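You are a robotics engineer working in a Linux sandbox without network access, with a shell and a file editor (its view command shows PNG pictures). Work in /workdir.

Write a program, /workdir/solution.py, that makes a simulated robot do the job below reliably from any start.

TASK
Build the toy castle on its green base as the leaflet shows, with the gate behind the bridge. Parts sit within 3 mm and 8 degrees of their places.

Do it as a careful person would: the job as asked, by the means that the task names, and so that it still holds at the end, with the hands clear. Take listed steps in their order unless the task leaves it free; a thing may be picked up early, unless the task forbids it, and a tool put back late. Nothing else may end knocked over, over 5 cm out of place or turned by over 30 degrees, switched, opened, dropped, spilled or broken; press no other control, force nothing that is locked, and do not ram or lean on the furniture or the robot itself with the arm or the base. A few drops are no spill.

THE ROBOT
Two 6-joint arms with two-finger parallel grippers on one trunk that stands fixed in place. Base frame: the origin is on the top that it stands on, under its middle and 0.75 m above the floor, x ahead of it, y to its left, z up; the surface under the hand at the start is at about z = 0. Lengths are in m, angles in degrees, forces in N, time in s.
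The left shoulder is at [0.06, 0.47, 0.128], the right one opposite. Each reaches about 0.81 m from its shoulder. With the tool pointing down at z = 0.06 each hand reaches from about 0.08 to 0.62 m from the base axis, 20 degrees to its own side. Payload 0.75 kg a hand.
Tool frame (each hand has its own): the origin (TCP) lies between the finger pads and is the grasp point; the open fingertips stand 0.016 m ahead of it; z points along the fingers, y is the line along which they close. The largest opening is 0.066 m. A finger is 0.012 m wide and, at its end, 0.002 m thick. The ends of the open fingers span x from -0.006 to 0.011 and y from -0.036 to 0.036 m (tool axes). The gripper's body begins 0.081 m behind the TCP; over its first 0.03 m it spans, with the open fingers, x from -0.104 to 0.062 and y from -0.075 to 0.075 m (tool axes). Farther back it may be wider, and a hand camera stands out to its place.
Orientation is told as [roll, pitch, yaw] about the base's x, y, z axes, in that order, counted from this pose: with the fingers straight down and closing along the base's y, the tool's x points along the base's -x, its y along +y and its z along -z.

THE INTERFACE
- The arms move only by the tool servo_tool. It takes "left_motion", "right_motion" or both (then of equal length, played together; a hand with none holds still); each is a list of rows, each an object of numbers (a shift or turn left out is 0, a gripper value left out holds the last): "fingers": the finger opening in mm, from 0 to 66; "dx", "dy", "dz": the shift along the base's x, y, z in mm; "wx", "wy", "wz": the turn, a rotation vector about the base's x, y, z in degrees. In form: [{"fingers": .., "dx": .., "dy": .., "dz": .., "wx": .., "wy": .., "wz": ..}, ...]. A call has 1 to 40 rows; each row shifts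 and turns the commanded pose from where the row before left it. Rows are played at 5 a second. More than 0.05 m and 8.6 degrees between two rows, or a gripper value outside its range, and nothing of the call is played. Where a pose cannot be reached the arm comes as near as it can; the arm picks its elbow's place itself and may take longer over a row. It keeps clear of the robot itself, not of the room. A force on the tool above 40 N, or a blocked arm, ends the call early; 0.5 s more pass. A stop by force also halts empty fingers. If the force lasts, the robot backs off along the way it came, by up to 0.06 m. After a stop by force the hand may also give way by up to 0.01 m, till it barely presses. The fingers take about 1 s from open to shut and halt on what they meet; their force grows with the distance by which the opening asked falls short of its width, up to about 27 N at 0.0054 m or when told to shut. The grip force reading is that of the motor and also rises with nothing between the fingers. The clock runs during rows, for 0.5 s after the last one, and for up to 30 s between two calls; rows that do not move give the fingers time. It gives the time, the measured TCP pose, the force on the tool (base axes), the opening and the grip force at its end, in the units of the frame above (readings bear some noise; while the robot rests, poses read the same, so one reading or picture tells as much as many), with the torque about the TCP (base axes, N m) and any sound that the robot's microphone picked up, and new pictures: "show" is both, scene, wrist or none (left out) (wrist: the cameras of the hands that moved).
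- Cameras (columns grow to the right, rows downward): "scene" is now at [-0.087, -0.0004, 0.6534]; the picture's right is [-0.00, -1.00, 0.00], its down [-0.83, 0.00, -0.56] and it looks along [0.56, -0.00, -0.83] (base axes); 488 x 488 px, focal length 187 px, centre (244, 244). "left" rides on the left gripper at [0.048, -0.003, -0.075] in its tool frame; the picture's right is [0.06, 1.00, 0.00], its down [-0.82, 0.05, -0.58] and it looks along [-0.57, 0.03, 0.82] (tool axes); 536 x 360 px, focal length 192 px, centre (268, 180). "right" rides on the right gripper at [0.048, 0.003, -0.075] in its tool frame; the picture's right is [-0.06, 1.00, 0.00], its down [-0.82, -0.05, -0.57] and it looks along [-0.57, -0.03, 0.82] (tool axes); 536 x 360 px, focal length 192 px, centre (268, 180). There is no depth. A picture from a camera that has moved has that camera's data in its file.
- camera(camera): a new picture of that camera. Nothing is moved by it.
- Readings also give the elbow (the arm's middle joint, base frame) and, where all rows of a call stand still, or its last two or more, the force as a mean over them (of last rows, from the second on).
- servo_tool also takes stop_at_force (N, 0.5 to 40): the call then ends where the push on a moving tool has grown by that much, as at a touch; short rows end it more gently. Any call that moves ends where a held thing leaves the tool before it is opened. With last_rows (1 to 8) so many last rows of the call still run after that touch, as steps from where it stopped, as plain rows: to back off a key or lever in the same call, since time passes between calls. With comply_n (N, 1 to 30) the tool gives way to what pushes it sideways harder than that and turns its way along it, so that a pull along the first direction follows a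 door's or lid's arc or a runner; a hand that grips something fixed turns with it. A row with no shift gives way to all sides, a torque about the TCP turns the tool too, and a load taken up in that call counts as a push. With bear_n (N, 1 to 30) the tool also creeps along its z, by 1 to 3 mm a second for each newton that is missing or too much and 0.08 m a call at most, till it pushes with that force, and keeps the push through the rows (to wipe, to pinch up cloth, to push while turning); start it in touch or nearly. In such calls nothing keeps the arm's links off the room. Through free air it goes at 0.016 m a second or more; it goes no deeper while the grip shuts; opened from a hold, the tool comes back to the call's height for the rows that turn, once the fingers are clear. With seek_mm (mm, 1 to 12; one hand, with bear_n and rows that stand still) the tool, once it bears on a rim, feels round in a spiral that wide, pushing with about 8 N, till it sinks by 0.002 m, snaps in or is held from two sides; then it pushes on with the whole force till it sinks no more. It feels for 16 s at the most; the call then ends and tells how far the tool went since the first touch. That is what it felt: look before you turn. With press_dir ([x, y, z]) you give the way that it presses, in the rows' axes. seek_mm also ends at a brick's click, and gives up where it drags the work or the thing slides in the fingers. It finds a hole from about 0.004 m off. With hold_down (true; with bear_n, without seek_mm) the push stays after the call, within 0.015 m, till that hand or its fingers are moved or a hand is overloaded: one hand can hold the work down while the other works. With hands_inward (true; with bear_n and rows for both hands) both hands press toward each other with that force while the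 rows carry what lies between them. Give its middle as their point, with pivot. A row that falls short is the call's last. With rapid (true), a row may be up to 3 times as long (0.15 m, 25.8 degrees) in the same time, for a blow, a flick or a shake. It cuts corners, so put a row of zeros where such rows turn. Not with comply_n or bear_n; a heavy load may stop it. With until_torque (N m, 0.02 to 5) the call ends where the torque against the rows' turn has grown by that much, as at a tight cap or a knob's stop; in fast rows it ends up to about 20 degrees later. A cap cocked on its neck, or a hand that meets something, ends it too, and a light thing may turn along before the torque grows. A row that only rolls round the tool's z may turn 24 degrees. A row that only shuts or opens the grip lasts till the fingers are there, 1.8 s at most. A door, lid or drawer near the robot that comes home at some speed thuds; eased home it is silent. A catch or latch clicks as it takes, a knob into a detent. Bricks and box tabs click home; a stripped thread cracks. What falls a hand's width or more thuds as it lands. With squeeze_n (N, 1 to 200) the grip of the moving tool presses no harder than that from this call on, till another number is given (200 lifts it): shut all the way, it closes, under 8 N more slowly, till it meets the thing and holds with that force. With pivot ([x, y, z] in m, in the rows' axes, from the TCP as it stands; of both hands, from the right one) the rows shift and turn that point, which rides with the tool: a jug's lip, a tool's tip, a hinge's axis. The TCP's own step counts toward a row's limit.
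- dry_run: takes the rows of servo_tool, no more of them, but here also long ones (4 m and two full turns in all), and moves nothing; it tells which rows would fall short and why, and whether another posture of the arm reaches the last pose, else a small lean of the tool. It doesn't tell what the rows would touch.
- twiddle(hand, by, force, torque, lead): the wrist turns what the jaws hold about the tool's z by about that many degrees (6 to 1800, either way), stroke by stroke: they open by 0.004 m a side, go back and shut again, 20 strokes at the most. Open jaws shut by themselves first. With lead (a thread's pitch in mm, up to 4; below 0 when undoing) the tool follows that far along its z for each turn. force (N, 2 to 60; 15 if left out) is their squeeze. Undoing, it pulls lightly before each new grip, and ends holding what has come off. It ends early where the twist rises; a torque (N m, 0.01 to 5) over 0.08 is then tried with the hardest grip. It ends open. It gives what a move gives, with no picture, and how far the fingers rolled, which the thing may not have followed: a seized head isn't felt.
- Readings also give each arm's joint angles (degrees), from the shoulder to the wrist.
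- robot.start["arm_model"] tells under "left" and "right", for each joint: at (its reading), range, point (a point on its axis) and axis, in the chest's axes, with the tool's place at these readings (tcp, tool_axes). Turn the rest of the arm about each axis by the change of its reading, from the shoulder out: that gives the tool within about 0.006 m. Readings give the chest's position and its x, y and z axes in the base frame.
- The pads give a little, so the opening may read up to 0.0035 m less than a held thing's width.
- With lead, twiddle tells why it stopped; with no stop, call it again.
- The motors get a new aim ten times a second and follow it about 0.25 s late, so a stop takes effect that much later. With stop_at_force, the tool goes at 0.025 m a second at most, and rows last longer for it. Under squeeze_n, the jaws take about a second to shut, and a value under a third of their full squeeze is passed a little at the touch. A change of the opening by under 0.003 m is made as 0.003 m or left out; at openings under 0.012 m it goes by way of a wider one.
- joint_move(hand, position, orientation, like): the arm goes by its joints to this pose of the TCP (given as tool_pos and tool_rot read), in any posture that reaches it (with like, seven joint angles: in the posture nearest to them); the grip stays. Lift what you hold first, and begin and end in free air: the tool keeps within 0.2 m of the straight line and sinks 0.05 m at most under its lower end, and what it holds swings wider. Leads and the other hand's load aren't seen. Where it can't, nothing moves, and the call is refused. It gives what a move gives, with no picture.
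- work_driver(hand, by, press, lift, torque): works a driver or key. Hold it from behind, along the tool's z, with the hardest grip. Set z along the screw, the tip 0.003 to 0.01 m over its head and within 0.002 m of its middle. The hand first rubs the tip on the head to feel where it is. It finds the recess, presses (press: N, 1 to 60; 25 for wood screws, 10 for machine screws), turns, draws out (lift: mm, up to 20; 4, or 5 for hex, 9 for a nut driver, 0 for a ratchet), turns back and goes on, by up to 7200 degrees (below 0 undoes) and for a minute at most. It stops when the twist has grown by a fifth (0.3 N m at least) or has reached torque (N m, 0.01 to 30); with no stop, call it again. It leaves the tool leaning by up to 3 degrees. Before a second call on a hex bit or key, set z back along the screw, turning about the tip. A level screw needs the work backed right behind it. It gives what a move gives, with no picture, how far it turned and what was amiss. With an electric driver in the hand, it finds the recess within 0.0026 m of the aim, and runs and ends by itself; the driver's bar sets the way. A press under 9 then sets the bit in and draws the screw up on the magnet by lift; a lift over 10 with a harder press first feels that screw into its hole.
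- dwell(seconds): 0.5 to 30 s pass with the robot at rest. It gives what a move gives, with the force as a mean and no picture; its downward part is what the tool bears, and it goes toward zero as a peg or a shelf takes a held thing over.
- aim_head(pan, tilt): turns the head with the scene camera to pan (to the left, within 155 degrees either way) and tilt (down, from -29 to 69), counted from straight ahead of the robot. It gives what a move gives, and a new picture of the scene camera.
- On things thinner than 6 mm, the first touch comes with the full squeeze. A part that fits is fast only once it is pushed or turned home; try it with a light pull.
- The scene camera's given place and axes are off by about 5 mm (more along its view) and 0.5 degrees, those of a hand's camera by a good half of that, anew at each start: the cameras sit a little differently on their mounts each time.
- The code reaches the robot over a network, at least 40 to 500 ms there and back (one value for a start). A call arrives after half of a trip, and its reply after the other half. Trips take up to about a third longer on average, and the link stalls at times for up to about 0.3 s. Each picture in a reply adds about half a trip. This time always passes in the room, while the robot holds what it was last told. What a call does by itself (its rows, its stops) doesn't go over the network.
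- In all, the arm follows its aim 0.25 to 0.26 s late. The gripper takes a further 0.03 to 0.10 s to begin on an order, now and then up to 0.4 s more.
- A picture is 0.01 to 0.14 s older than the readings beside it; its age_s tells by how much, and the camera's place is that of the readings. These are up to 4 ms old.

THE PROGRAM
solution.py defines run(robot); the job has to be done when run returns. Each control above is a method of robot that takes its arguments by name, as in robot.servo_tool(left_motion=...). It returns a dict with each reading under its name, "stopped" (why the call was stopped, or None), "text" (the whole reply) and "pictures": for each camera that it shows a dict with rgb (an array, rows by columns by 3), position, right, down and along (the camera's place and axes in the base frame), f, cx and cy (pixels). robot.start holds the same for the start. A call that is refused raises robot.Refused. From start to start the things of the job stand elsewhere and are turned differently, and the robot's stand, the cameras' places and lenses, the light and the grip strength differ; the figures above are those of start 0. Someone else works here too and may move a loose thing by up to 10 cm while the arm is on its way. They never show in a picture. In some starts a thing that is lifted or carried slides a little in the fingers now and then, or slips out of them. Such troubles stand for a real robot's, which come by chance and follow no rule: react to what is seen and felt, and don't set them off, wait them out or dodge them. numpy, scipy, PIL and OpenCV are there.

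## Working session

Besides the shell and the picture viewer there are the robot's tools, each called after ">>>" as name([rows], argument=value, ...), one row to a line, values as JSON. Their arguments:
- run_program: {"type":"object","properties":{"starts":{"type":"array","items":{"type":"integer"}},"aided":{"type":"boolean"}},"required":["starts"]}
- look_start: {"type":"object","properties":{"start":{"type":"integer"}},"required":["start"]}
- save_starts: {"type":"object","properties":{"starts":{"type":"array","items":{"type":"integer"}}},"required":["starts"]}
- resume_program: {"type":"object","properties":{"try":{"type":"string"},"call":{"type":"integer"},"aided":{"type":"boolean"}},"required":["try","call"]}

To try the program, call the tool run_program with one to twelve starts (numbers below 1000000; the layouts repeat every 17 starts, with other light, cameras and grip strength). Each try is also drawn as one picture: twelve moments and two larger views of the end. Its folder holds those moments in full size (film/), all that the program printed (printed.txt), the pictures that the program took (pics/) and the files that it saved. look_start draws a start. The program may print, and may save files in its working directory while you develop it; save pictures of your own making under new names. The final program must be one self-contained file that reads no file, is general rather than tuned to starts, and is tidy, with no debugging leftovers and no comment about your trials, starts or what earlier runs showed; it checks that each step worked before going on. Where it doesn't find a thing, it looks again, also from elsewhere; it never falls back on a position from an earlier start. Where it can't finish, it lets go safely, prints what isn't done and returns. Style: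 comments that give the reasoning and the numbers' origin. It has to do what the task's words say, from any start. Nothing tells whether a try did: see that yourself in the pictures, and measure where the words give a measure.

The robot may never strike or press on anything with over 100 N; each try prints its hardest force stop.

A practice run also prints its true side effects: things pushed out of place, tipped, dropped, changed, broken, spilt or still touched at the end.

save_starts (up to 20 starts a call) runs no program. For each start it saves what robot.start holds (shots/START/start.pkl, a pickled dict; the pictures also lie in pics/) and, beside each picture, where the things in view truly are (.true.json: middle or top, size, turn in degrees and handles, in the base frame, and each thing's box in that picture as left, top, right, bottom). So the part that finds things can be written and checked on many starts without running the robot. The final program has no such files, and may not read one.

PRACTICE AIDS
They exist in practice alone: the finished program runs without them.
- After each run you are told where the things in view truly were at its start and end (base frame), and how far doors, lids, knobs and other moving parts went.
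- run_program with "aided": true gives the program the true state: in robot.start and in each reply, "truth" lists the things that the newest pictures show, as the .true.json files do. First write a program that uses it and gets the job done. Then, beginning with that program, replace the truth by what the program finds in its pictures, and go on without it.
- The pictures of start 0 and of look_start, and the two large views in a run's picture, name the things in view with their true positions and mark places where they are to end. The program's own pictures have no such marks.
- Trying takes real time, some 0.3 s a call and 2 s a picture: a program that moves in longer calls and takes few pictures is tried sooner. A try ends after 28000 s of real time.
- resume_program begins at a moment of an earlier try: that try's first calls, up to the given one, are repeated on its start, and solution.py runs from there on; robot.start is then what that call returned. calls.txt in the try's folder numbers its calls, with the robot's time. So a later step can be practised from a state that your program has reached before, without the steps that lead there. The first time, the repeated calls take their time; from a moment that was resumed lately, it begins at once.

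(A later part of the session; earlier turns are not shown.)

```bash
cd /workdir; cat src/a_geom.py src/b_shapes.py
```

```text
import functools
import itertools

import cv2
import numpy as np
from scipy.linalg import block_diag
from scipy.spatial import ConvexHull, cKDTree
from scipy.spatial.transform import Rotation

# ---------------------------------------------------------------------------------------------
# Poses. Lengths are in mm and angles in degrees throughout; a pose is a 4 x 4 matrix.
# ---------------------------------------------------------------------------------------------

UP = np.array([0.0, 0.0, 1.0])


def turn(*rotvec):
    """Rotation matrix of a rotation vector."""
    return cv2.Rodrigues(np.radians(np.array(rotvec, float).reshape(3)))[0]


def rotvec(R):
    return np.degrees(Rotation.from_matrix(R[:3, :3]).as_rotvec())


def pose(p=(0, 0, 0), R=None, yaw=0.0):
    T = np.eye(4)
    T[:3, :3] = turn(0, 0, yaw) if R is None else R
    T[:3, 3] = p
    return T


def as_pose(six):
    return pose(six[:3], turn(six[3:]))


def inverse(T):
    return pose(-T[:3, :3].T @ T[:3, 3], T[:3, :3].T)


def carry(T, points):
    return np.asarray(points, float) @ T[:3, :3].T + T[:3, 3]


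def shifted(T, shift):
    return pose(T[:3, 3] + shift, T[:3, :3])


def nudge(step, pivot):
    """The motion that turns by step[3:] about the pivot and then shifts by step[:3]."""
    R = turn(step[3:])
    return pose(pivot + step[:3] - R @ pivot, R)


def offset(A, B):
    """Shift and turn that lead from pose A to pose B, as six numbers."""
    return np.r_[B[:3, 3] - A[:3, 3], rotvec(B[:3, :3] @ A[:3, :3].T)]


def between(A, B, share):
    return nudge(share * offset(A, B), A[:3, 3]) @ A


def norm(v):
    return float(np.linalg.norm(v))


def unit(v):
    return v / np.maximum(np.linalg.norm(v, axis=-1, keepdims=True), 1e-9)


def yaw_of(T):
    return float(np.degrees(np.arctan2(T[1, 0], T[0, 0])))


def lean_of(T):
    return float(np.degrees(np.arccos(np.clip(T[2, 2], -1, 1))))


def grid(*axes):
    return np.array(list(itertools.product(*axes)), float)


def span(half, step):
    return np.arange(-(half // step), half // step + 1) * step


# ---------------------------------------------------------------------------------------------
# Shapes: unions of convex solids, with points along their edges to look for in the pictures.
# ---------------------------------------------------------------------------------------------

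class Solid:
    """Convex hull of some corners. Edges bent by less than `smooth` only show as its outline."""

    def __init__(self, corners, smooth=0.0):
        self.corners, self.smooth = np.asarray(corners, float), smooth
        planes = []
        for plane in ConvexHull(self.corners).equations:
            if not any(np.allclose(plane, known, atol=1e-5) for known in planes):
                planes.append(plane)
        self.planes = np.array(planes)
        self.middle = (self.corners.min(0) + self.corners.max(0)) / 2
        self.radius = np.linalg.norm(self.corners - self.middle, axis=1).max()

    def distance(self, points):
        """Signed distance, exact in front of a face and a little short near edges."""
        return (points @ self.planes[:, :3].T + self.planes[:, 3]).max(-1)

    def edges(self):
        on = np.abs(self.corners @ self.planes[:, :3].T + self.planes[:, 3]) < 1e-4
        for i, j in itertools.combinations(range(len(self.corners)), 2):
            faces = np.flatnonzero(on[i] & on[j])
            if len(faces) == 2:
                left, right = self.planes[faces, :3]
                soft = left @ right > np.cos(np.radians(self.smooth))
                yield self.corners[i], self.corners[j], left, right, soft


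class Shape:
    """Solids plus painted lines (start, end, normal of the face that bears them)."""

    def __init__(self, solids, lines=(), spacing=2.0):
        self.solids = solids
        lines = np.array(lines, float).reshape(-1, 3, 3)
        self.corners = np.vstack([s.corners for s in solids] or list(lines[:, :2]))
        self.middle = (self.corners.min(0) + self.corners.max(0)) / 2
        self.radius = np.linalg.norm(self.corners - self.middle, axis=1).max()
        edges = [edge for solid in solids for edge in solid.edges()]
        edges += [(a, b, n, n, False) for a, b, n in lines]
        rows = []
        for k, (a, b, left, right, soft) in enumerate(edges):
            count = max(1, round(norm(b - a) / spacing))
            for share in (np.arange(count) + 0.5) / count:
                rows.append([*(a + share * (b - a)), *(b - a) / count, *left, *right, soft, k])
        rows = np.array(rows)
        # Probe a small circle round each point. Where solids meet flush, or the point is buried,
        # there is no edge to see; elsewhere the free probes tell the way out of the material.
        along = unit(rows[:, 3:6])
        angles = np.radians(np.arange(24) * 15 + 4)[:, None, None]
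        circle = np.cos(angles) * rows[:, 6:9] + np.sin(angles) * np.cross(along, rows[:, 6:9])
        free = self.distance(rows[:, :3] + 0.1 * circle) > 0
        painted = (rows[:, 6:9] == rows[:, 9:12]).all(1)
        real = (free.sum(0) > 1) & ((free.sum(0) != 12) | painted)
        rows = rows[real]
        self.points, self.steps = rows[:, :3], rows[:, 3:6]
        self.left, self.right = rows[:, 6:9], rows[:, 9:12]
        self.soft, self.edge = rows[:, 12] > 0, rows[:, 13].astype(int)
        self.out = unit((circle * free[..., None]).sum(0) + 1e-3 * circle[0])[real]
        # A thinner set of points for clearances, and some inside for the colour and the balance.
        skin = np.vstack([self.corners, self.points])
        self.skin = skin[np.unique(skin // 4, axis=0, return_index=True)[1]]
        cloud = np.random.default_rng(0).uniform(self.corners.min(0), self.corners.max(0), (4000, 3))
        self.inside = cloud[self.distance(cloud) < 0]

    def distance(self, points):
        distance = np.full(points.shape[:-1], np.inf)
        for solid in self.solids:
            distance = np.minimum(distance, solid.distance(points))
        return distance

    def blocks(self, eye, rays):
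        """Which of the lines from the eye to eye + ray meet the shape."""
        blocked = np.zeros(len(rays), bool)
        ways = unit(rays)
        for solid in self.solids:
            to = solid.middle - eye
            near = np.flatnonzero(to @ to - np.maximum(ways @ to, 0) ** 2 < solid.radius ** 2)
            if near.size:
                rate = rays[near] @ solid.planes[:, :3].T
                rate[rate == 0] = 1e-12
                t = -(solid.planes[:, :3] @ eye + solid.planes[:, 3]) / rate
                blocked[near] |= np.where(rate < 0, t, 0).max(1) < np.where(rate > 0, t, 1).min(1, initial=1)
        return blocked


def rings(levels, sides, at=(0, 0)):
    """Corners of regular polygons given as (z, width); the first corner points along x."""
    angles = np.arange(sides) * 2 * np.pi / sides
    stretch = 1 / np.cos(np.pi / 6) if sides == 6 else 1.0  # hexagons are measured across flats
    return [(at[0] + stretch * width / 2 * np.cos(a), at[1] + stretch * width / 2 * np.sin(a), z)
            for z, width in levels for a in angles]


def hexagon(*levels, at=(0, 0)):
    return Solid(rings(levels, 6, at))


def cylinder(*levels, at=(0, 0)):
    return Solid(rings(levels, 16, at), 30)


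def box(xs, ys, zs):
    return Solid(grid(xs, ys, zs))


def polyline(points, normal):
    return [(a, b, normal) for a, b in zip(points[:-1], points[1:])]
import os, time, pickle  #DEV
np.set_printoptions(precision=2, suppress=True, linewidth=170)  #DEV
def trace(*words, level=1):  #DEV
    if os.environ.get("TRACE") is None: print(*words, file=open("trace.txt", "a"))  #DEV
    elif level <= int(os.environ["TRACE"]): print(*words)  #DEV
from a_geom import *  #DEV


# ---------------------------------------------------------------------------------------------
# The kit, measured from close pictures to about 0.3 mm. Each part stands on z = 0 of its frame.
# ---------------------------------------------------------------------------------------------

PLATE, STUD_CIRCLE, PINS = 12.0, 85.0, (-65.0, -95.0)
TOWER_SHOULDER, TURRET_CAP, KEEP_CAP = 61.8, 45.0, 127.9


def polar(radius, angle, z=0.0):
    return turn(0, 0, angle) @ [radius, 0, z]


def loop(points, normal):
    return polyline([*points, points[0]], normal)


def mouth(width, sides=6):
    return loop(rings([(0, width)], sides), -UP)


def windows(radius, half, sill, spring):
    arch = [(half * np.cos(a), spring + half * np.sin(a)) for a in np.radians(np.arange(0, 181, 45))]
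    return [line for R in (turn(0, 0, a) for a in range(30, 360, 60))
            for line in loop([R @ [radius, y, z] for y, z in [(half, sill), *arch, (-half, sill)]], R[:, 0])]


def base_shape():
    """x points to the rear stud; sand, moat and path are painted on."""
    plate = [turn(0, 0, a) @ [half, side * (half * np.tan(np.pi / 6) - 4), z]
             for z, half in ((0, 125.6), (PLATE - 0.6, 125.6), (PLATE, 125.0))
             for a in range(0, 360, 60) for side in (-1, 1)]
    solids = [Solid(plate, 35), hexagon((PLATE, 26.6), (23.9, 26.6), (26.2, 23))]
    solids += [hexagon((PLATE, 44.6), (21.85, 44.6), (24.1, 40.8), at=polar(STUD_CIRCLE, a))
               for a in (0, 120, 240)]
    solids += [cylinder((PLATE, 5.7), (20.5, 5.7), (22, 3.4), at=(x, 0)) for x in PINS]
    lines = loop([polar(STUD_CIRCLE, a, PLATE) for a in (0, 120, 240)], UP)
    lines += [((x, -y, PLATE), (x, y, PLATE), UP) for x, y in ((-61.3, 70), (-94.3, 80))]
    lines += polyline([(x, y, PLATE) for x, y in ((-123, 20.3), (-97.7, 20.3), (-97.7, -20.3), (-123, -20.3))], UP)
    return Shape(solids, lines)


def tower_shape():
    """x points between the two slots, which is toward the castle's middle."""
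    solids = [hexagon((0, 52.1), (TOWER_SHOULDER, 52.1)),
              hexagon((TOWER_SHOULDER, 44.75), (67.8, 44.75), (70, 40.9))]
    solids += [Solid([turn(0, 0, a) @ [x, side * y, z] for x in (25.5, 32.8) for y in (6.7, 9.5) for z in (0, 55.3)])
               for a in (-30, 30) for side in (-1, 1)]
    return Shape(solids, mouth(46.8))


def wall_shape(arch):
    thick = (-5.9, 5.9)
    solids = [box((x - 6, x + 6), thick, (50, 58)) for x in (-30.4, -10.15, 10.15, 30.4)]
    if not arch:
        return Shape(solids + [box((-47, 47), thick, (0, 50))])
    for side in (-1, 1):
        haunch = ((16.5, 23.8), (16.5, 50), (4.3, 50), (4.3, 35.8))
        solids += [box((side * 16.5, side * 47), thick, (0, 50)),
                   Solid([(side * x, y, z) for x, z in haunch for y in thick])]
    return Shape(solids + [box((-4.3, 4.3), thick, (35.8, 50))])


def bridge_shape():
    solids = [box((-28, 28), (-18.3, 18.3), (0, 5.2))]
    solids += [box((-28, 28), (side * 18.3, side * 21.8), (0, 17.3)) for side in (-1, 1)]
    return Shape(solids, [line for x in (-15, 15) for z, normal in ((5.2, UP), (0, -UP))
                          for line in loop(rings([(z, 7.7)], 12, (x, 0)), normal)])


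def leaflet_shape():
    """A board that leans back by 30 degrees, with the rules between its panels."""
    R = turn(0, 30, 0)
    rules = [((-208, z), (208, z)) for z in (7, 97, 184, 270)] + [((y, 97), (y, 270)) for y in (-103, 0, 103)]
    return Shape([Solid(grid((0, 1), (-211, 211), (0, 302)) @ R.T)],
                 [(R @ [0, *a], R @ [0, *b], -R[:, 0]) for a, b in rules], 5.0)


SHAPES = {
    "leaflet": leaflet_shape(),
    "base": base_shape(),
    "tower": tower_shape(),
    "gate": wall_shape(arch=True),
    "battlement": wall_shape(arch=False),
    "bridge": bridge_shape(),
    "keep": Shape([hexagon((0, 34.2), (118.9, 34.2)), hexagon((118.9, 40.2), (KEEP_CAP, 40.2)),
                   cylinder((KEEP_CAP, 6), (137, 6), (140, 3.4))],
                  windows(17.1, 2.25, 93.4, 108.5) + mouth(28.7)),
    "turret": Shape([hexagon((0, 52.2), (39.9, 52.2)), hexagon((39.9, 56.1), (TURRET_CAP, 56.1)),
                     cylinder((TURRET_CAP, 13.7), (67.8, 13.7), (69, 11.2))],
                    windows(26.1, 3.9, 9.9, 23.2) + mouth(46.8)),
    "flag": Shape([cylinder((0, 23.2), (3.2, 23.2)), cylinder((3.2, 14.5), (17.9, 14.5)),
                   cylinder((17.9, 4.75), (70, 4.75)),
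                   Solid([(x, y, z) for x, z in ((1.5, 48), (1.5, 67.7), (30, 58.2)) for y in (-0.6, 0.6)])],
                  mouth(7.2, 12), 1.0),
    "roof": Shape([hexagon((0, 70.4), (99, 4))]),
}

# The smallest turn about its own axis that leaves each thing as it was.
REPEAT = {"leaflet": 360, "base": 360, "tower": 360, "gate": 180, "battlement": 180, "bridge": 180,
          "keep": 60, "turret": 60, "flag": 360, "roof": 60}

# Colours against the bare table, as logarithms of brightness, red / green and green / blue: the
# middle and the spread. Seen like that, they hardly change with the light or the camera.
TINTS = {"leaflet": ((-0.3, 0, 0), (1, 0.3, 0.3)),
         "base": ((-0.7, -0.6, 0.55), (0.5, 0.25, 0.25)),
         "tower": ((-0.9, -0.06, -0.04), (0.5, 0.06, 0.06)),
         "gate": ((-0.55, 0.12, 0.3), (0.45, 0.08, 0.12)),
         "battlement": ((-0.8, -0.05, -0.04), (0.45, 0.06, 0.06)),
         "bridge": ((-1.3, 0.3, 0.26), (0.6, 0.13, 0.15)),
         "keep": ((-0.3, 0, 0.04), (0.45, 0.05, 0.05)),
         "turret": ((-0.3, 0.02, 0.17), (0.5, 0.06, 0.06)),
         "flag": ((-1.0, 0.85, 0.08), (0.6, 0.4, 0.2)),
         "roof": ((-1.45, 0.31, 0.06), (0.5, 0.12, 0.09))}


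# ---------------------------------------------------------------------------------------------
# The robot. The fingers are given shut, in the tool's axes; each moves by half the opening.
# ---------------------------------------------------------------------------------------------

def finger_edges(side):
    """The edges that stand out against the table in the hand's own picture."""
    ends = [((-1.8, 0.1, 16.3), (-22.1, 5.7, -40)), ((8.1, 0.1, 16.3), (-1.8, 0.1, 16.3)),
            ((8.1, 1.9, 16.3), (16.2, 19.5, -24.4)), ((24.4, 9, -43.1), (24.4, 22, -43.1))]
    return Shape([], [(*np.multiply(pair, [1, side, 1]), (1, 0, 0)) for pair in ends], 1.0)


def finger_shape(side):
    blade = [(x, y, 16.3) for x in (-1.8, 8.1) for y in (0.1, 1.9)]
    blade += [(-25, 6.5, -48), (21, 5, -38), (19, 25, -37), (-24, 26, -48)]
    return Shape([Solid(np.multiply(blade, [1, side, 1])),
                  box((-24, 24.6), (side * 5.6, side * 27), (-43, -56)),
                  box((-20, 19), (side * 6, side * 36), (-56, -81))], spacing=6.0)


FINGER_EDGES = {side: finger_edges(side) for side in (1, -1)}
FINGERS = {side: finger_shape(side) for side in (1, -1)}
TIP = np.array([3.0, 0.0, 15.0])  # the pads lean inward, so they bear at their very ends

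# The gripper's body as the robot's description gives it, its camera and the wrist behind it.
GRIPPER = Shape([box((-104, 62), (-75, 75), (-81, -111)), box((-110, 66), (-78, 78), (-111, -160)),
                 box((36, 62), (-22, 22), (-72, -81)), box((-45, 45), (-45, 45), (-160, -235))], spacing=6.0)
FOREARM = Shape([box((-38, 38), (-38, 38), (0, -300))], spacing=10.0)
PEDESTAL = Shape([cylinder((0, 235), (22, 235)), cylinder((22, 150), (170, 150))], spacing=10.0)
CAMERA_POST = Shape([cylinder((0, 108), (25, 108)), cylinder((25, 70), (560, 70))], spacing=10.0)
```

```bash
cd /workdir; cat src/c_vision.py src/d_search.py
```

```text
from b_shapes import *  #DEV


# ---------------------------------------------------------------------------------------------
# Vision: poses are found by laying the shapes' edges on the edges in the pictures.
# ---------------------------------------------------------------------------------------------

class Body:
    """Something with a pose: a part, a hand or a camera. It moves along with its parent."""

    def __init__(self, T, shape=None, parent=None):
        self.T, self.shape, self.parent = T, shape, parent

    def line(self):
        return [self] + (self.parent.line() if self.parent else [])

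    def middle(self):
        return carry(self.T, self.shape.middle) if self.shape else self.T[:3, 3]

    def blocks(self, eye, rays):
        """Which of the lines from the eye to eye + ray meet this body."""
        to = self.middle() - eye
        if not len(rays) or to @ to - max((unit(rays) @ to).max(), 0) ** 2 > self.shape.radius ** 2:
            return np.zeros(len(rays), bool)
        return self.shape.blocks(carry(inverse(self.T), eye), rays @ self.T[:3, :3])

    def gap(self, other):
        """Clearance to another body, as far as it is under 30 mm."""
        if norm(self.middle() - other.middle()) > self.shape.radius + other.shape.radius + 30:
            return 30.0
        gap = 30.0
        for a, b in ((self, other), (other, self)):
            points = carry(inverse(b.T) @ a.T, a.shape.skin)
            points = points[np.linalg.norm(points - b.shape.middle, axis=1) < b.shape.radius + gap]
            gap = b.shape.distance(points).min(initial=gap)
        return gap

    def lowest(self):
        return carry(self.T, self.shape.corners)[:, 2].min()


class Thing(Body):
    def __init__(self, kind, T):
        super().__init__(T, SHAPES[kind])
        self.kind = kind


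class View(Body):
    """A picture and the pose of the camera that took it."""

    def __init__(self, picture, T, parent=None):
        super().__init__(T, None, parent)
        self.rgb = picture["rgb"].astype(np.float32)
        self.f = picture["f"]
        self.centre = np.array([picture["cx"], picture["cy"]]) - 0.5  # pixel middles are whole
        self.hidden = np.zeros(self.rgb.shape[:2], bool)
        self.smooth = cv2.GaussianBlur(self.rgb, (0, 0), 0.6)
        self.slopes = [cv2.Scharr(self.smooth, -1, *order) / 32 for order in ((1, 0), (0, 1))]
        # Slope of an edge that is just clearly there: the grain plus 2 % of the brightness.
        self.faint = 2.0 + 0.02 * cv2.blur(self.rgb.mean(2), (5, 5))
        self.maps = {}

    def pixels(self, local):
        """Pixels of points given in the camera's axes."""
        return self.centre + self.f * local[..., :2] / np.maximum(local[..., 2:], 1.0)

    def index(self, pixels):
        """Row and column of each pixel, and whether it is in the picture and not hidden."""
        height, width = self.hidden.shape
        column = np.clip(pixels[..., 0] + 0.5, 0, width - 1).astype(int)
        row = np.clip(pixels[..., 1] + 0.5, 0, height - 1).astype(int)
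        inside = (column > 2) & (column < width - 3) & (row > 2) & (row < height - 3)
        return row, column, inside & ~self.hidden[row, column]

    def locate(self, points):
        return self.index(self.pixels(carry(inverse(self.T), points)))

    def cover(self, bodies, margin):
        """The pixels that these bodies cover, and `margin` more round them."""
        cover = np.zeros(self.hidden.shape, np.uint8)
        for body in bodies:
            for solid in body.shape.solids:
                local = carry(inverse(self.T) @ body.T, solid.corners)
                front, back = local[local[:, 2] >= 5], local[local[:, 2] < 5]
                cut = [a + (b - a) * (a[2] - 5) / (a[2] - b[2]) for a in front for b in back]
                if len(front):
                    outline = self.pixels(np.vstack([front, *cut])).round().astype(np.int32)
                    cv2.fillConvexPoly(cover, cv2.convexHull(outline), 1)
        return cv2.dilate(cover, np.ones((2 * margin + 1,) * 2, np.uint8)) > 0

    def edge_points(self, body, blockers, spacing=3.0):
        """The points on the body's edges that this camera sees, about `spacing` pixels apart: their
        numbers in the shape, their pixels, the edges' normals and the length that each stands for."""
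        shape = body.shape
        to_camera = inverse(self.T) @ body.T
        sight = shape.points - inverse(to_camera)[:3, 3]
        left, right = (np.einsum("ij,ij->i", sight, side) < 0 for side in (shape.left, shape.right))
        local = carry(to_camera, shape.points)
        pixels = self.pixels(local)
        ids = np.flatnonzero(np.where(shape.soft, left ^ right, left | right) & self.index(pixels)[2] & (local[:, 2] > 15))
        along = self.pixels(local[ids] + shape.steps[ids] @ to_camera[:3, :3].T) - pixels[ids]
        length = np.linalg.norm(along, axis=1)
        thin = np.diff(np.cumsum(length) // spacing, prepend=-1) > 0
        ids, along, length = ids[thin], along[thin], np.maximum(length[thin], spacing)
        rays = carry(body.T, shape.points[ids] + 0.15 * shape.out[ids]) - self.T[:3, 3]
        seen = np.ones(len(ids), bool)
        for blocker in blockers if len(ids) else ():
            seen[seen] = ~blocker.blocks(self.T[:3, 3], rays[seen])
        return ids[seen], pixels[ids[seen]], unit(along[seen, ::-1] * [-1, 1]), length[seen]

    def edges_near(self, pixels, normals, reach):
        """For each point the four clearest edges along its normal: distances and clearness (0..1)."""
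        step = max(0.5, reach / 10)
        ts = np.arange(-reach - step, reach + 1.5 * step, step)
        line = pixels[:, None] + ts[:, None] * normals[:, None]
        across = along = 0
        for aside in (-1.5, 0, 1.5):
            at = (line + aside * (normals[:, ::-1] * [-1, 1])[:, None]).astype(np.float32)
            gx, gy = (cv2.remap(s, at, None, cv2.INTER_CUBIC) / 3 for s in self.slopes)
            across = across + gx * normals[:, :1, None] + gy * normals[:, 1:, None]
            along = along + gy * normals[:, :1, None] - gx * normals[:, 1:, None]
        across, along = np.linalg.norm(across, axis=2), np.linalg.norm(along, axis=2)
        before, here, after = across[:, :-2], across[:, 1:-1], across[:, 2:]
        row, column, usable = self.index(line[:, 1:-1])
        peak = (here > before) & (here >= after) & (here > 2 * along[:, 1:-1]) & usable
        place = ts[1:-1] + step * (after - before) / np.maximum(4 * here - 2 * before - 2 * after, 1e-6)
        # A sharpened picture has a halo beside each edge: a peak next to a far higher one is not real.
        crest = cv2.dilate(across, np.ones((1, 2 * round(2.5 / step) + 1), np.uint8))[:, 1:-1]
        clear = here ** 2 / (here ** 2 + self.faint[row, column] ** 2)
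        clear *= peak * np.minimum(1, 2 * here / (crest + 1e-6)) ** 2
        best = np.argsort(-clear, axis=1)[:, :4]
        return np.take_along_axis(place * peak, best, 1), np.take_along_axis(clear, best, 1)

    def edge_map(self, spread):
        """For eight directions, how near each pixel is to a clear edge of that direction (0..1)."""
        if spread not in self.maps:
            gx, gy = self.slopes
            xx, yy, xy = (cv2.blur((a * b).sum(2), (3, 3)) for a, b in ((gx, gx), (gy, gy), (gx, gy)))
            power = np.hypot(xx - yy, 2 * xy)
            angle = np.arctan2(2 * xy, xx - yy)
            clear = power / (power + 4 * self.faint ** 2) * ~self.hidden
            layers = [clear * np.maximum(np.cos(angle - k * np.pi / 4), 0) ** 2 for k in range(8)]
            layers = [cv2.dilate(layer.astype(np.float32), np.ones((spread, spread), np.uint8)) for layer in layers]
            self.maps[spread] = np.array([cv2.GaussianBlur(layer, (0, 0), 0.3 * spread) for layer in layers], np.float16)
        return self.maps[spread]

    def edge_values(self, local, normals, spread):
        """How well each edge point (camera axes) lies on an edge, and where it is in the picture."""
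        layer = np.rint(np.arctan2(normals[:, 1], normals[:, 0]) * 8 / np.pi).astype(int) % 8
        row, column, usable = self.index(self.pixels(local))
        return self.edge_map(spread)[layer, row, column].astype(np.float32), row, column, usable

    def tint_map(self, kind):
        """How well each pixel's colour suits this kind of thing (0..1)."""
        if "tints" not in self.maps:
            log = np.log(self.smooth + 4)
            tints = np.dstack([log.mean(2), log[..., 0] - log[..., 1], log[..., 1] - log[..., 2]])
            # The table is the brighter half of what is nearly colourless in the working area.
            row, column, usable = self.locate(grid(np.arange(40, 500, 10), span(540, 10), [0]))
            table = tints[row[usable], column[usable]]
            table = table[np.abs(table[:, 1:] - [0.04, 0.1]).max(1) < 0.18]
            if len(table) < 20:
                table = tints.reshape(-1, 3)
            self.maps["tints"] = tints - np.median(table[table[:, 0] >= np.median(table[:, 0])], 0) + [0.05, 0, 0]
        if kind not in self.maps:
            middle, spread = TINTS[kind]
            self.maps[kind] = (1 / (1 + ((((self.maps["tints"] - middle) / spread) ** 2).sum(2) / 2.5) ** 2)).astype(np.float16)
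        return self.maps[kind]


class Match:
    """The bodies' edge points in one view, each with the picture's edges near it."""

    def __init__(self, view, bodies, blockers, reach):
        self.view, self.bodies = view, bodies
        found = [view.edge_points(body, blockers) for body in bodies]
        self.owner = np.concatenate([np.full(len(f[0]), k) for k, f in enumerate(found)])
        self.ids, self.pixels, self.normals, self.length = map(np.concatenate, zip(*found))
        self.places, self.clear = np.zeros((2, 0, 4))
        self.trust = np.ones(len(self.ids))
        if not len(self.ids):
            return
        self.places, self.clear = view.edges_near(self.pixels, self.normals, reach)
        # Edges that run side by side (the two rims of a chamfer) melt into one in the picture.
        # Trust those less, and leave an edge in the picture to the model's edge nearest to it.
        a, b = cKDTree(self.pixels).query_pairs(5.0, output_type="ndarray").T
        a, b = np.r_[a, b], np.r_[b, a]
        gap = ((self.pixels[b] - self.pixels[a]) * self.normals[a]).sum(1)
        beside = (np.abs((self.normals[a] * self.normals[b]).sum(1)) > 0.9) & (np.abs(gap) > 0.4)
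        room = np.full((2, len(self.ids)), 9.0)
        np.minimum.at(room, ((gap[beside] > 0).astype(int), a[beside]), np.abs(gap[beside]))
        self.trust = np.clip(room.min(0) / 4, 0.3, 1) ** 2
        if reach <= 2.5:
            self.clear *= (self.places > -room[0, :, None] / 2 - 0.2) & (self.places < room[1, :, None] / 2 + 0.2)

    def misses(self, tolerance):
        """At the present poses: the points, how far each is from its best edge, the belief in that
        pairing, and how the miss grows as the point moves."""
        points = np.vstack([carry(body.T, body.shape.points[self.ids[self.owner == k]])
                            for k, body in enumerate(self.bodies)])
        local = carry(inverse(self.view.T), points)
        moved = ((self.view.pixels(local) - self.pixels) * self.normals).sum(1)
        miss = moved[:, None] - self.places
        belief = self.clear / (1 + (miss / tolerance) ** 2) ** 2
        best = belief.argmax(1)[:, None]
        miss, belief = (np.take_along_axis(x, best, 1)[:, 0] for x in (miss, belief))
        slope = np.c_[self.normals, -(self.normals * local[:, :2]).sum(1) / local[:, 2]]
        return points, miss, belief, slope * self.view.f / local[:, 2:] @ self.view.T[:3, :3].T


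class Fit:
    """Moves what is in `free` until the bodies' edges lie on those of the pictures.

    `free` maps a body, a hand or a view to the doubt in its pose against its parent: a covariance
    or six deviations (three shifts, three turns, base axes). `others` only hide things or ride
    along. Each stage looks for edges within a narrower reach (pixels)."""

    def __init__(self, views, bodies, free, others=(), reaches=(6, 3.5, 2, 2)):
        blockers = list(dict.fromkeys([*bodies, *others]))
        self.movers = list(free)
        self.riders = {link for body in [*views, *blockers] for link in body.line()}
        self.prior = block_diag(*(np.linalg.inv(doubt) if np.ndim(doubt) == 2 else np.diag(np.power(doubt, -2.0))
                                  for doubt in free.values()))
        self.gone = np.zeros(len(self.prior))
        for reach in reaches:
            self.matches = [Match(view, bodies, blockers, reach) for view in views]
            for _ in range(4):
                self.improve(max(0.7, reach * 0.4))
        self.tally = {body: np.zeros(2) for body in bodies}
        for match in self.matches:
            weight = match.length * match.trust
            good = weight * np.minimum(1, 1.5 * match.misses(1.2)[2])
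            for k, body in enumerate(bodies):
                self.tally[body] += good[match.owner == k].sum(), weight[match.owner == k].sum()

    def rows(self, match, points, slope):
        """How each miss grows with each mover's six numbers."""
        J = np.zeros((len(points), len(self.prior)))
        for k, mover in enumerate(self.movers):
            carried = np.array([mover in body.line() for body in match.bodies], float)
            sign = carried[match.owner] - (mover in match.view.line())
            lever = np.radians(np.cross(points - mover.middle(), slope))
            J[:, 6 * k:6 * k + 6] = sign[:, None] * np.c_[slope, lever]
        return J

    def improve(self, tolerance):
        self.information, pull = self.prior, self.prior @ self.gone
        for match in self.matches:
            points, miss, belief, slope = match.misses(tolerance)
            # Errors are alike along an edge: 20 pixels of it count as one reading, good to 0.25.
            weight = belief * match.trust * match.length / 20 / 0.25 ** 2
            J = self.rows(match, points, slope)
            self.information = self.information + J.T @ (J * weight[:, None])
            pull = pull + J.T @ (weight * miss)
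        step = -np.linalg.solve(self.information, pull)
        self.gone += step
        motions = {m: nudge(s, m.middle()) for m, s in zip(self.movers, step.reshape(-1, 6))}
        for rider in self.riders:
            for link in rider.line():
                if link in motions:
                    rider.T = motions[link] @ rider.T

    def doubt(self, mover):
        k = 6 * self.movers.index(mover)
        return np.linalg.inv(self.information)[k:k + 6, k:k + 6]

    def seen(self, body):
        """Length of the body's edges that should be in sight, in pixels."""
        return self.tally.get(body, (0, 0))[1]

    def quality(self, body):
        """Share of them that was found: 0.6 to 0.9 for a true pose, under 0.45 for a false one."""
        return self.tally.get(body, (0, 0))[0] / max(self.seen(body), 1.0)

    def evidence(self, body):
        return (self.quality(body) - 0.45) * self.seen(body)


def peaks(options, scores, apart, count):
    """Numbers of the best options, no two of them nearer than `apart`."""
    chosen, scores = [], np.array(scores, float)
    while len(chosen) < count and scores.max(initial=-np.inf) > -np.inf:
        chosen.append(scores.argmax())
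        scores[np.linalg.norm(options - options[chosen[-1]], axis=1) < apart] = -np.inf
    return chosen


def likely_steps(view, bodies, blockers, steps, pivot, spread=5, count=3):
    """Of many motions of the bodies (six numbers each, base axes, about the pivot), the few that
    lay their edges best on the picture's."""
    found = [(body, *view.edge_points(body, blockers, 5.0)) for body in bodies]
    points = np.vstack([carry(body.T, body.shape.points[ids]) for body, ids, *_ in found])
    if len(points) < 10:
        return []
    some = np.unique(np.linspace(0, len(points) - 1, 160).astype(int))
    points, normals = points[some], np.vstack([f[3] for f in found])[some]
    turns = view.T[:3, :3].T @ Rotation.from_rotvec(steps[:, 3:], degrees=True).as_matrix()
    shifts = carry(inverse(view.T), pivot + steps[:, :3])
    local = (points - pivot).astype(np.float32) @ turns.transpose(0, 2, 1).astype(np.float32) + shifts[:, None].astype(np.float32)
    values, _, _, usable = view.edge_values(local, normals, spread)
    where = view.pixels(local[:, ::20]).reshape(len(steps), -1)
    apart = 1.2 * spread * np.sqrt(where.shape[1] / 2)
    return [nudge(steps[k], pivot) for k in peaks(where, np.where(usable, values, 0.25).mean(1), apart, count)]
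from c_vision import *  #DEV


# ---------------------------------------------------------------------------------------------
# Finding things whose place is not known.
# ---------------------------------------------------------------------------------------------

CELL = 55.0  # within this width a thing shows nearly the same edges
SPOTS = grid(span(CELL / 2, 5), span(CELL / 2, 5), [0]).astype(np.float32)
STANDING = (3, 3, 0.05, 0.05, 0.05, 4)  # doubts in the pose of a thing that stands on a level top
LYING = (3, 3, 2, 4, 4, 4)


def twins(kind):
    return [pose(yaw=yaw) for yaw in range(0, 360, REPEAT[kind])]


def upright(kind):
    """Poses to try for a standing thing. Which of its six corners is which is settled afterwards."""
    if kind == "leaflet":
        return [pose(yaw=yaw) for yaw in span(18, 3)]
    whole, step = {"base": (60, 4), "tower": (60, 10), "flag": (360, 20)}.get(kind, (REPEAT[kind], 10))
    return [pose(yaw=yaw) for yaw in range(0, whole, step)]


@functools.cache
def rests(kind):
    """The other ways in which it can lie: on each side of its hull that has its middle over it."""
    shape = SHAPES[kind]
    hull, middle = Solid(shape.corners), shape.inside.mean(0)
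    downs, found = [-UP], []
    for plane in sorted(hull.planes, key=lambda p: -(p[:3] @ middle + p[3])):
        down, height = plane[:3], -(plane[:3] @ middle + plane[3])
        new = all(down @ twin[:3, :3] @ known < 0.97 for known in downs for twin in twins(kind))
        if new and hull.distance(middle + height * down) < 0.01:
            downs.append(down)
            R = Rotation.align_vectors([-UP], [down])[0].as_matrix()
            found.append(pose(height * UP - R @ middle, R))
    return found


def toppled(kind):
    return [pose(yaw=yaw) @ rest for rest in rests(kind) for yaw in range(0, 360, 12)]


def cells(xs, ys, z=0.0):
    return grid(np.arange(xs[0], xs[1] + 1, CELL), np.arange(ys[0], ys[1] + 1, CELL), [z])


def score_cell(kind, cell, postures, views, taken):
    """The best spot in this cell for each posture, by colour and by edges: (score, pose)."""
    shape = SHAPES[kind]
    column = cell + SPOTS[::2, None] + np.outer([4, 20, 45], UP)
    shares = {view: view.locate(column)[2].mean() for view in views}
    views = sorted((v for v in views if shares[v] > 0.3), key=lambda v: norm(v.T[:3, 3] - cell) / v.f / shares[v])[:3]

    def tint(points):
        total = count = 0
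        for view in views:
            row, col, usable = view.locate(points)
            usable &= ~taken[view][row, col]
            total, count = total + (view.tint_map(kind)[row, col] * usable).sum(-1), count + usable.sum(-1)
        return total / (count + 0.2 * points.shape[-2])

    if not views or tint(column[:, :, None]).max() < 0.3:
        return []
    found = []
    for posture in postures:
        body = Body(shifted(posture, cell), shape)
        tints = tint(carry(body.T, shape.inside[:24]) + SPOTS[:, None])
        good = np.flatnonzero(tints > 0.35)
        total, count = np.zeros(len(good)), 25.0
        for view in views if len(good) else ():
            ids, _, normals, _ = view.edge_points(body, (), 4.0)
            points = carry(inverse(view.T) @ body.T, shape.points[ids]).astype(np.float32)
            spread = 3 if view.f / norm(view.T[:3, 3] - cell) < 0.55 else 5 if norm(view.T[:3, 3] - cell) > 190 else 9
            values, row, col, usable = view.edge_values(points + (SPOTS[good] @ view.T[:3, :3])[:, None], normals, spread)
            usable &= ~taken[view][row, col]
            total, count = total + (values * usable).sum(1), count + usable.sum(1)
        if len(good):
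            scores = total / count * np.sqrt(tints[good])
            found.append((scores.max(), shifted(body.T, SPOTS[good[scores.argmax()]])))
    return found


def refine(thing, views, others, doubt):
    """Fit a thing from a rough pose. A tower or the base has the same outline six ways round."""
    fit = Fit(views, [thing], {thing: doubt}, others, (6, 4, 2.5, 2))
    if thing.kind in ("tower", "base") and fit.quality(thing) > 0.35:
        start, tries = thing.T, []
        for yaw in range(0, 360, 60):
            thing.T = start @ pose(yaw=yaw)
            tries.append((Fit(views, [thing], {thing: doubt}, others, (3, 2)), thing.T))
        fit, thing.T = max(tries, key=lambda t: t[0].evidence(thing))
    return fit


def tint_of(thing, views, others):
    """How well the colours suit a thing at its pose."""
    points, values = carry(thing.T, thing.shape.inside[:150]), []
    for view in views:
        row, column, usable = view.locate(points)
        for other in others:
            if other.middle()[2] > PLATE + 4:  # all but the base, which things may lie on
                usable &= ~other.blocks(view.T[:3, 3], points - view.T[:3, 3])
        values += list(view.tint_map(thing.kind)[row[usable], column[usable]])
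    return float(np.mean(values, dtype=float)) if values else 0.0


def search(kind, count, views, where, postures, others, doubt=STANDING):
    """Up to `count` things of this kind in the cells `where`, apart from the known `others`."""
    taken = {view: view.cover([b for b in others if b.shape is not SHAPES["base"]], 1) for view in views}
    guesses = [guess for cell in where for guess in score_cell(kind, cell, postures, views, taken)]
    marks = np.array([[*carry(T, SHAPES[kind].middle), *(25 * T[:3, 2])] for _, T in guesses])
    tried = []
    for k in peaks(marks, [score for score, _ in guesses], 14, 2 * count + 4):
        thing = Thing(kind, guesses[k][1])
        fit = refine(thing, views, others, doubt)
        tint = tint_of(thing, views, others)
        trace("   cand", kind, round(guesses[k][0], 2), thing.T[:3, 3].round(), round(yaw_of(thing.T)), f"q {fit.quality(thing):.2f} seen {fit.seen(thing):.0f} tint {tint:.2f}", level=2)  #DEV
        if fit.quality(thing) > 0.52 and fit.seen(thing) > 60 and tint > 0.45:
            tried.append((fit.evidence(thing) * tint, thing))
    found = []
    for _, thing in sorted(tried, key=lambda t: -t[0]):
        if len(found) < count and all(thing.gap(other) > -3 for other in [*others, *found]):
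            found.append(thing)
    return found
```

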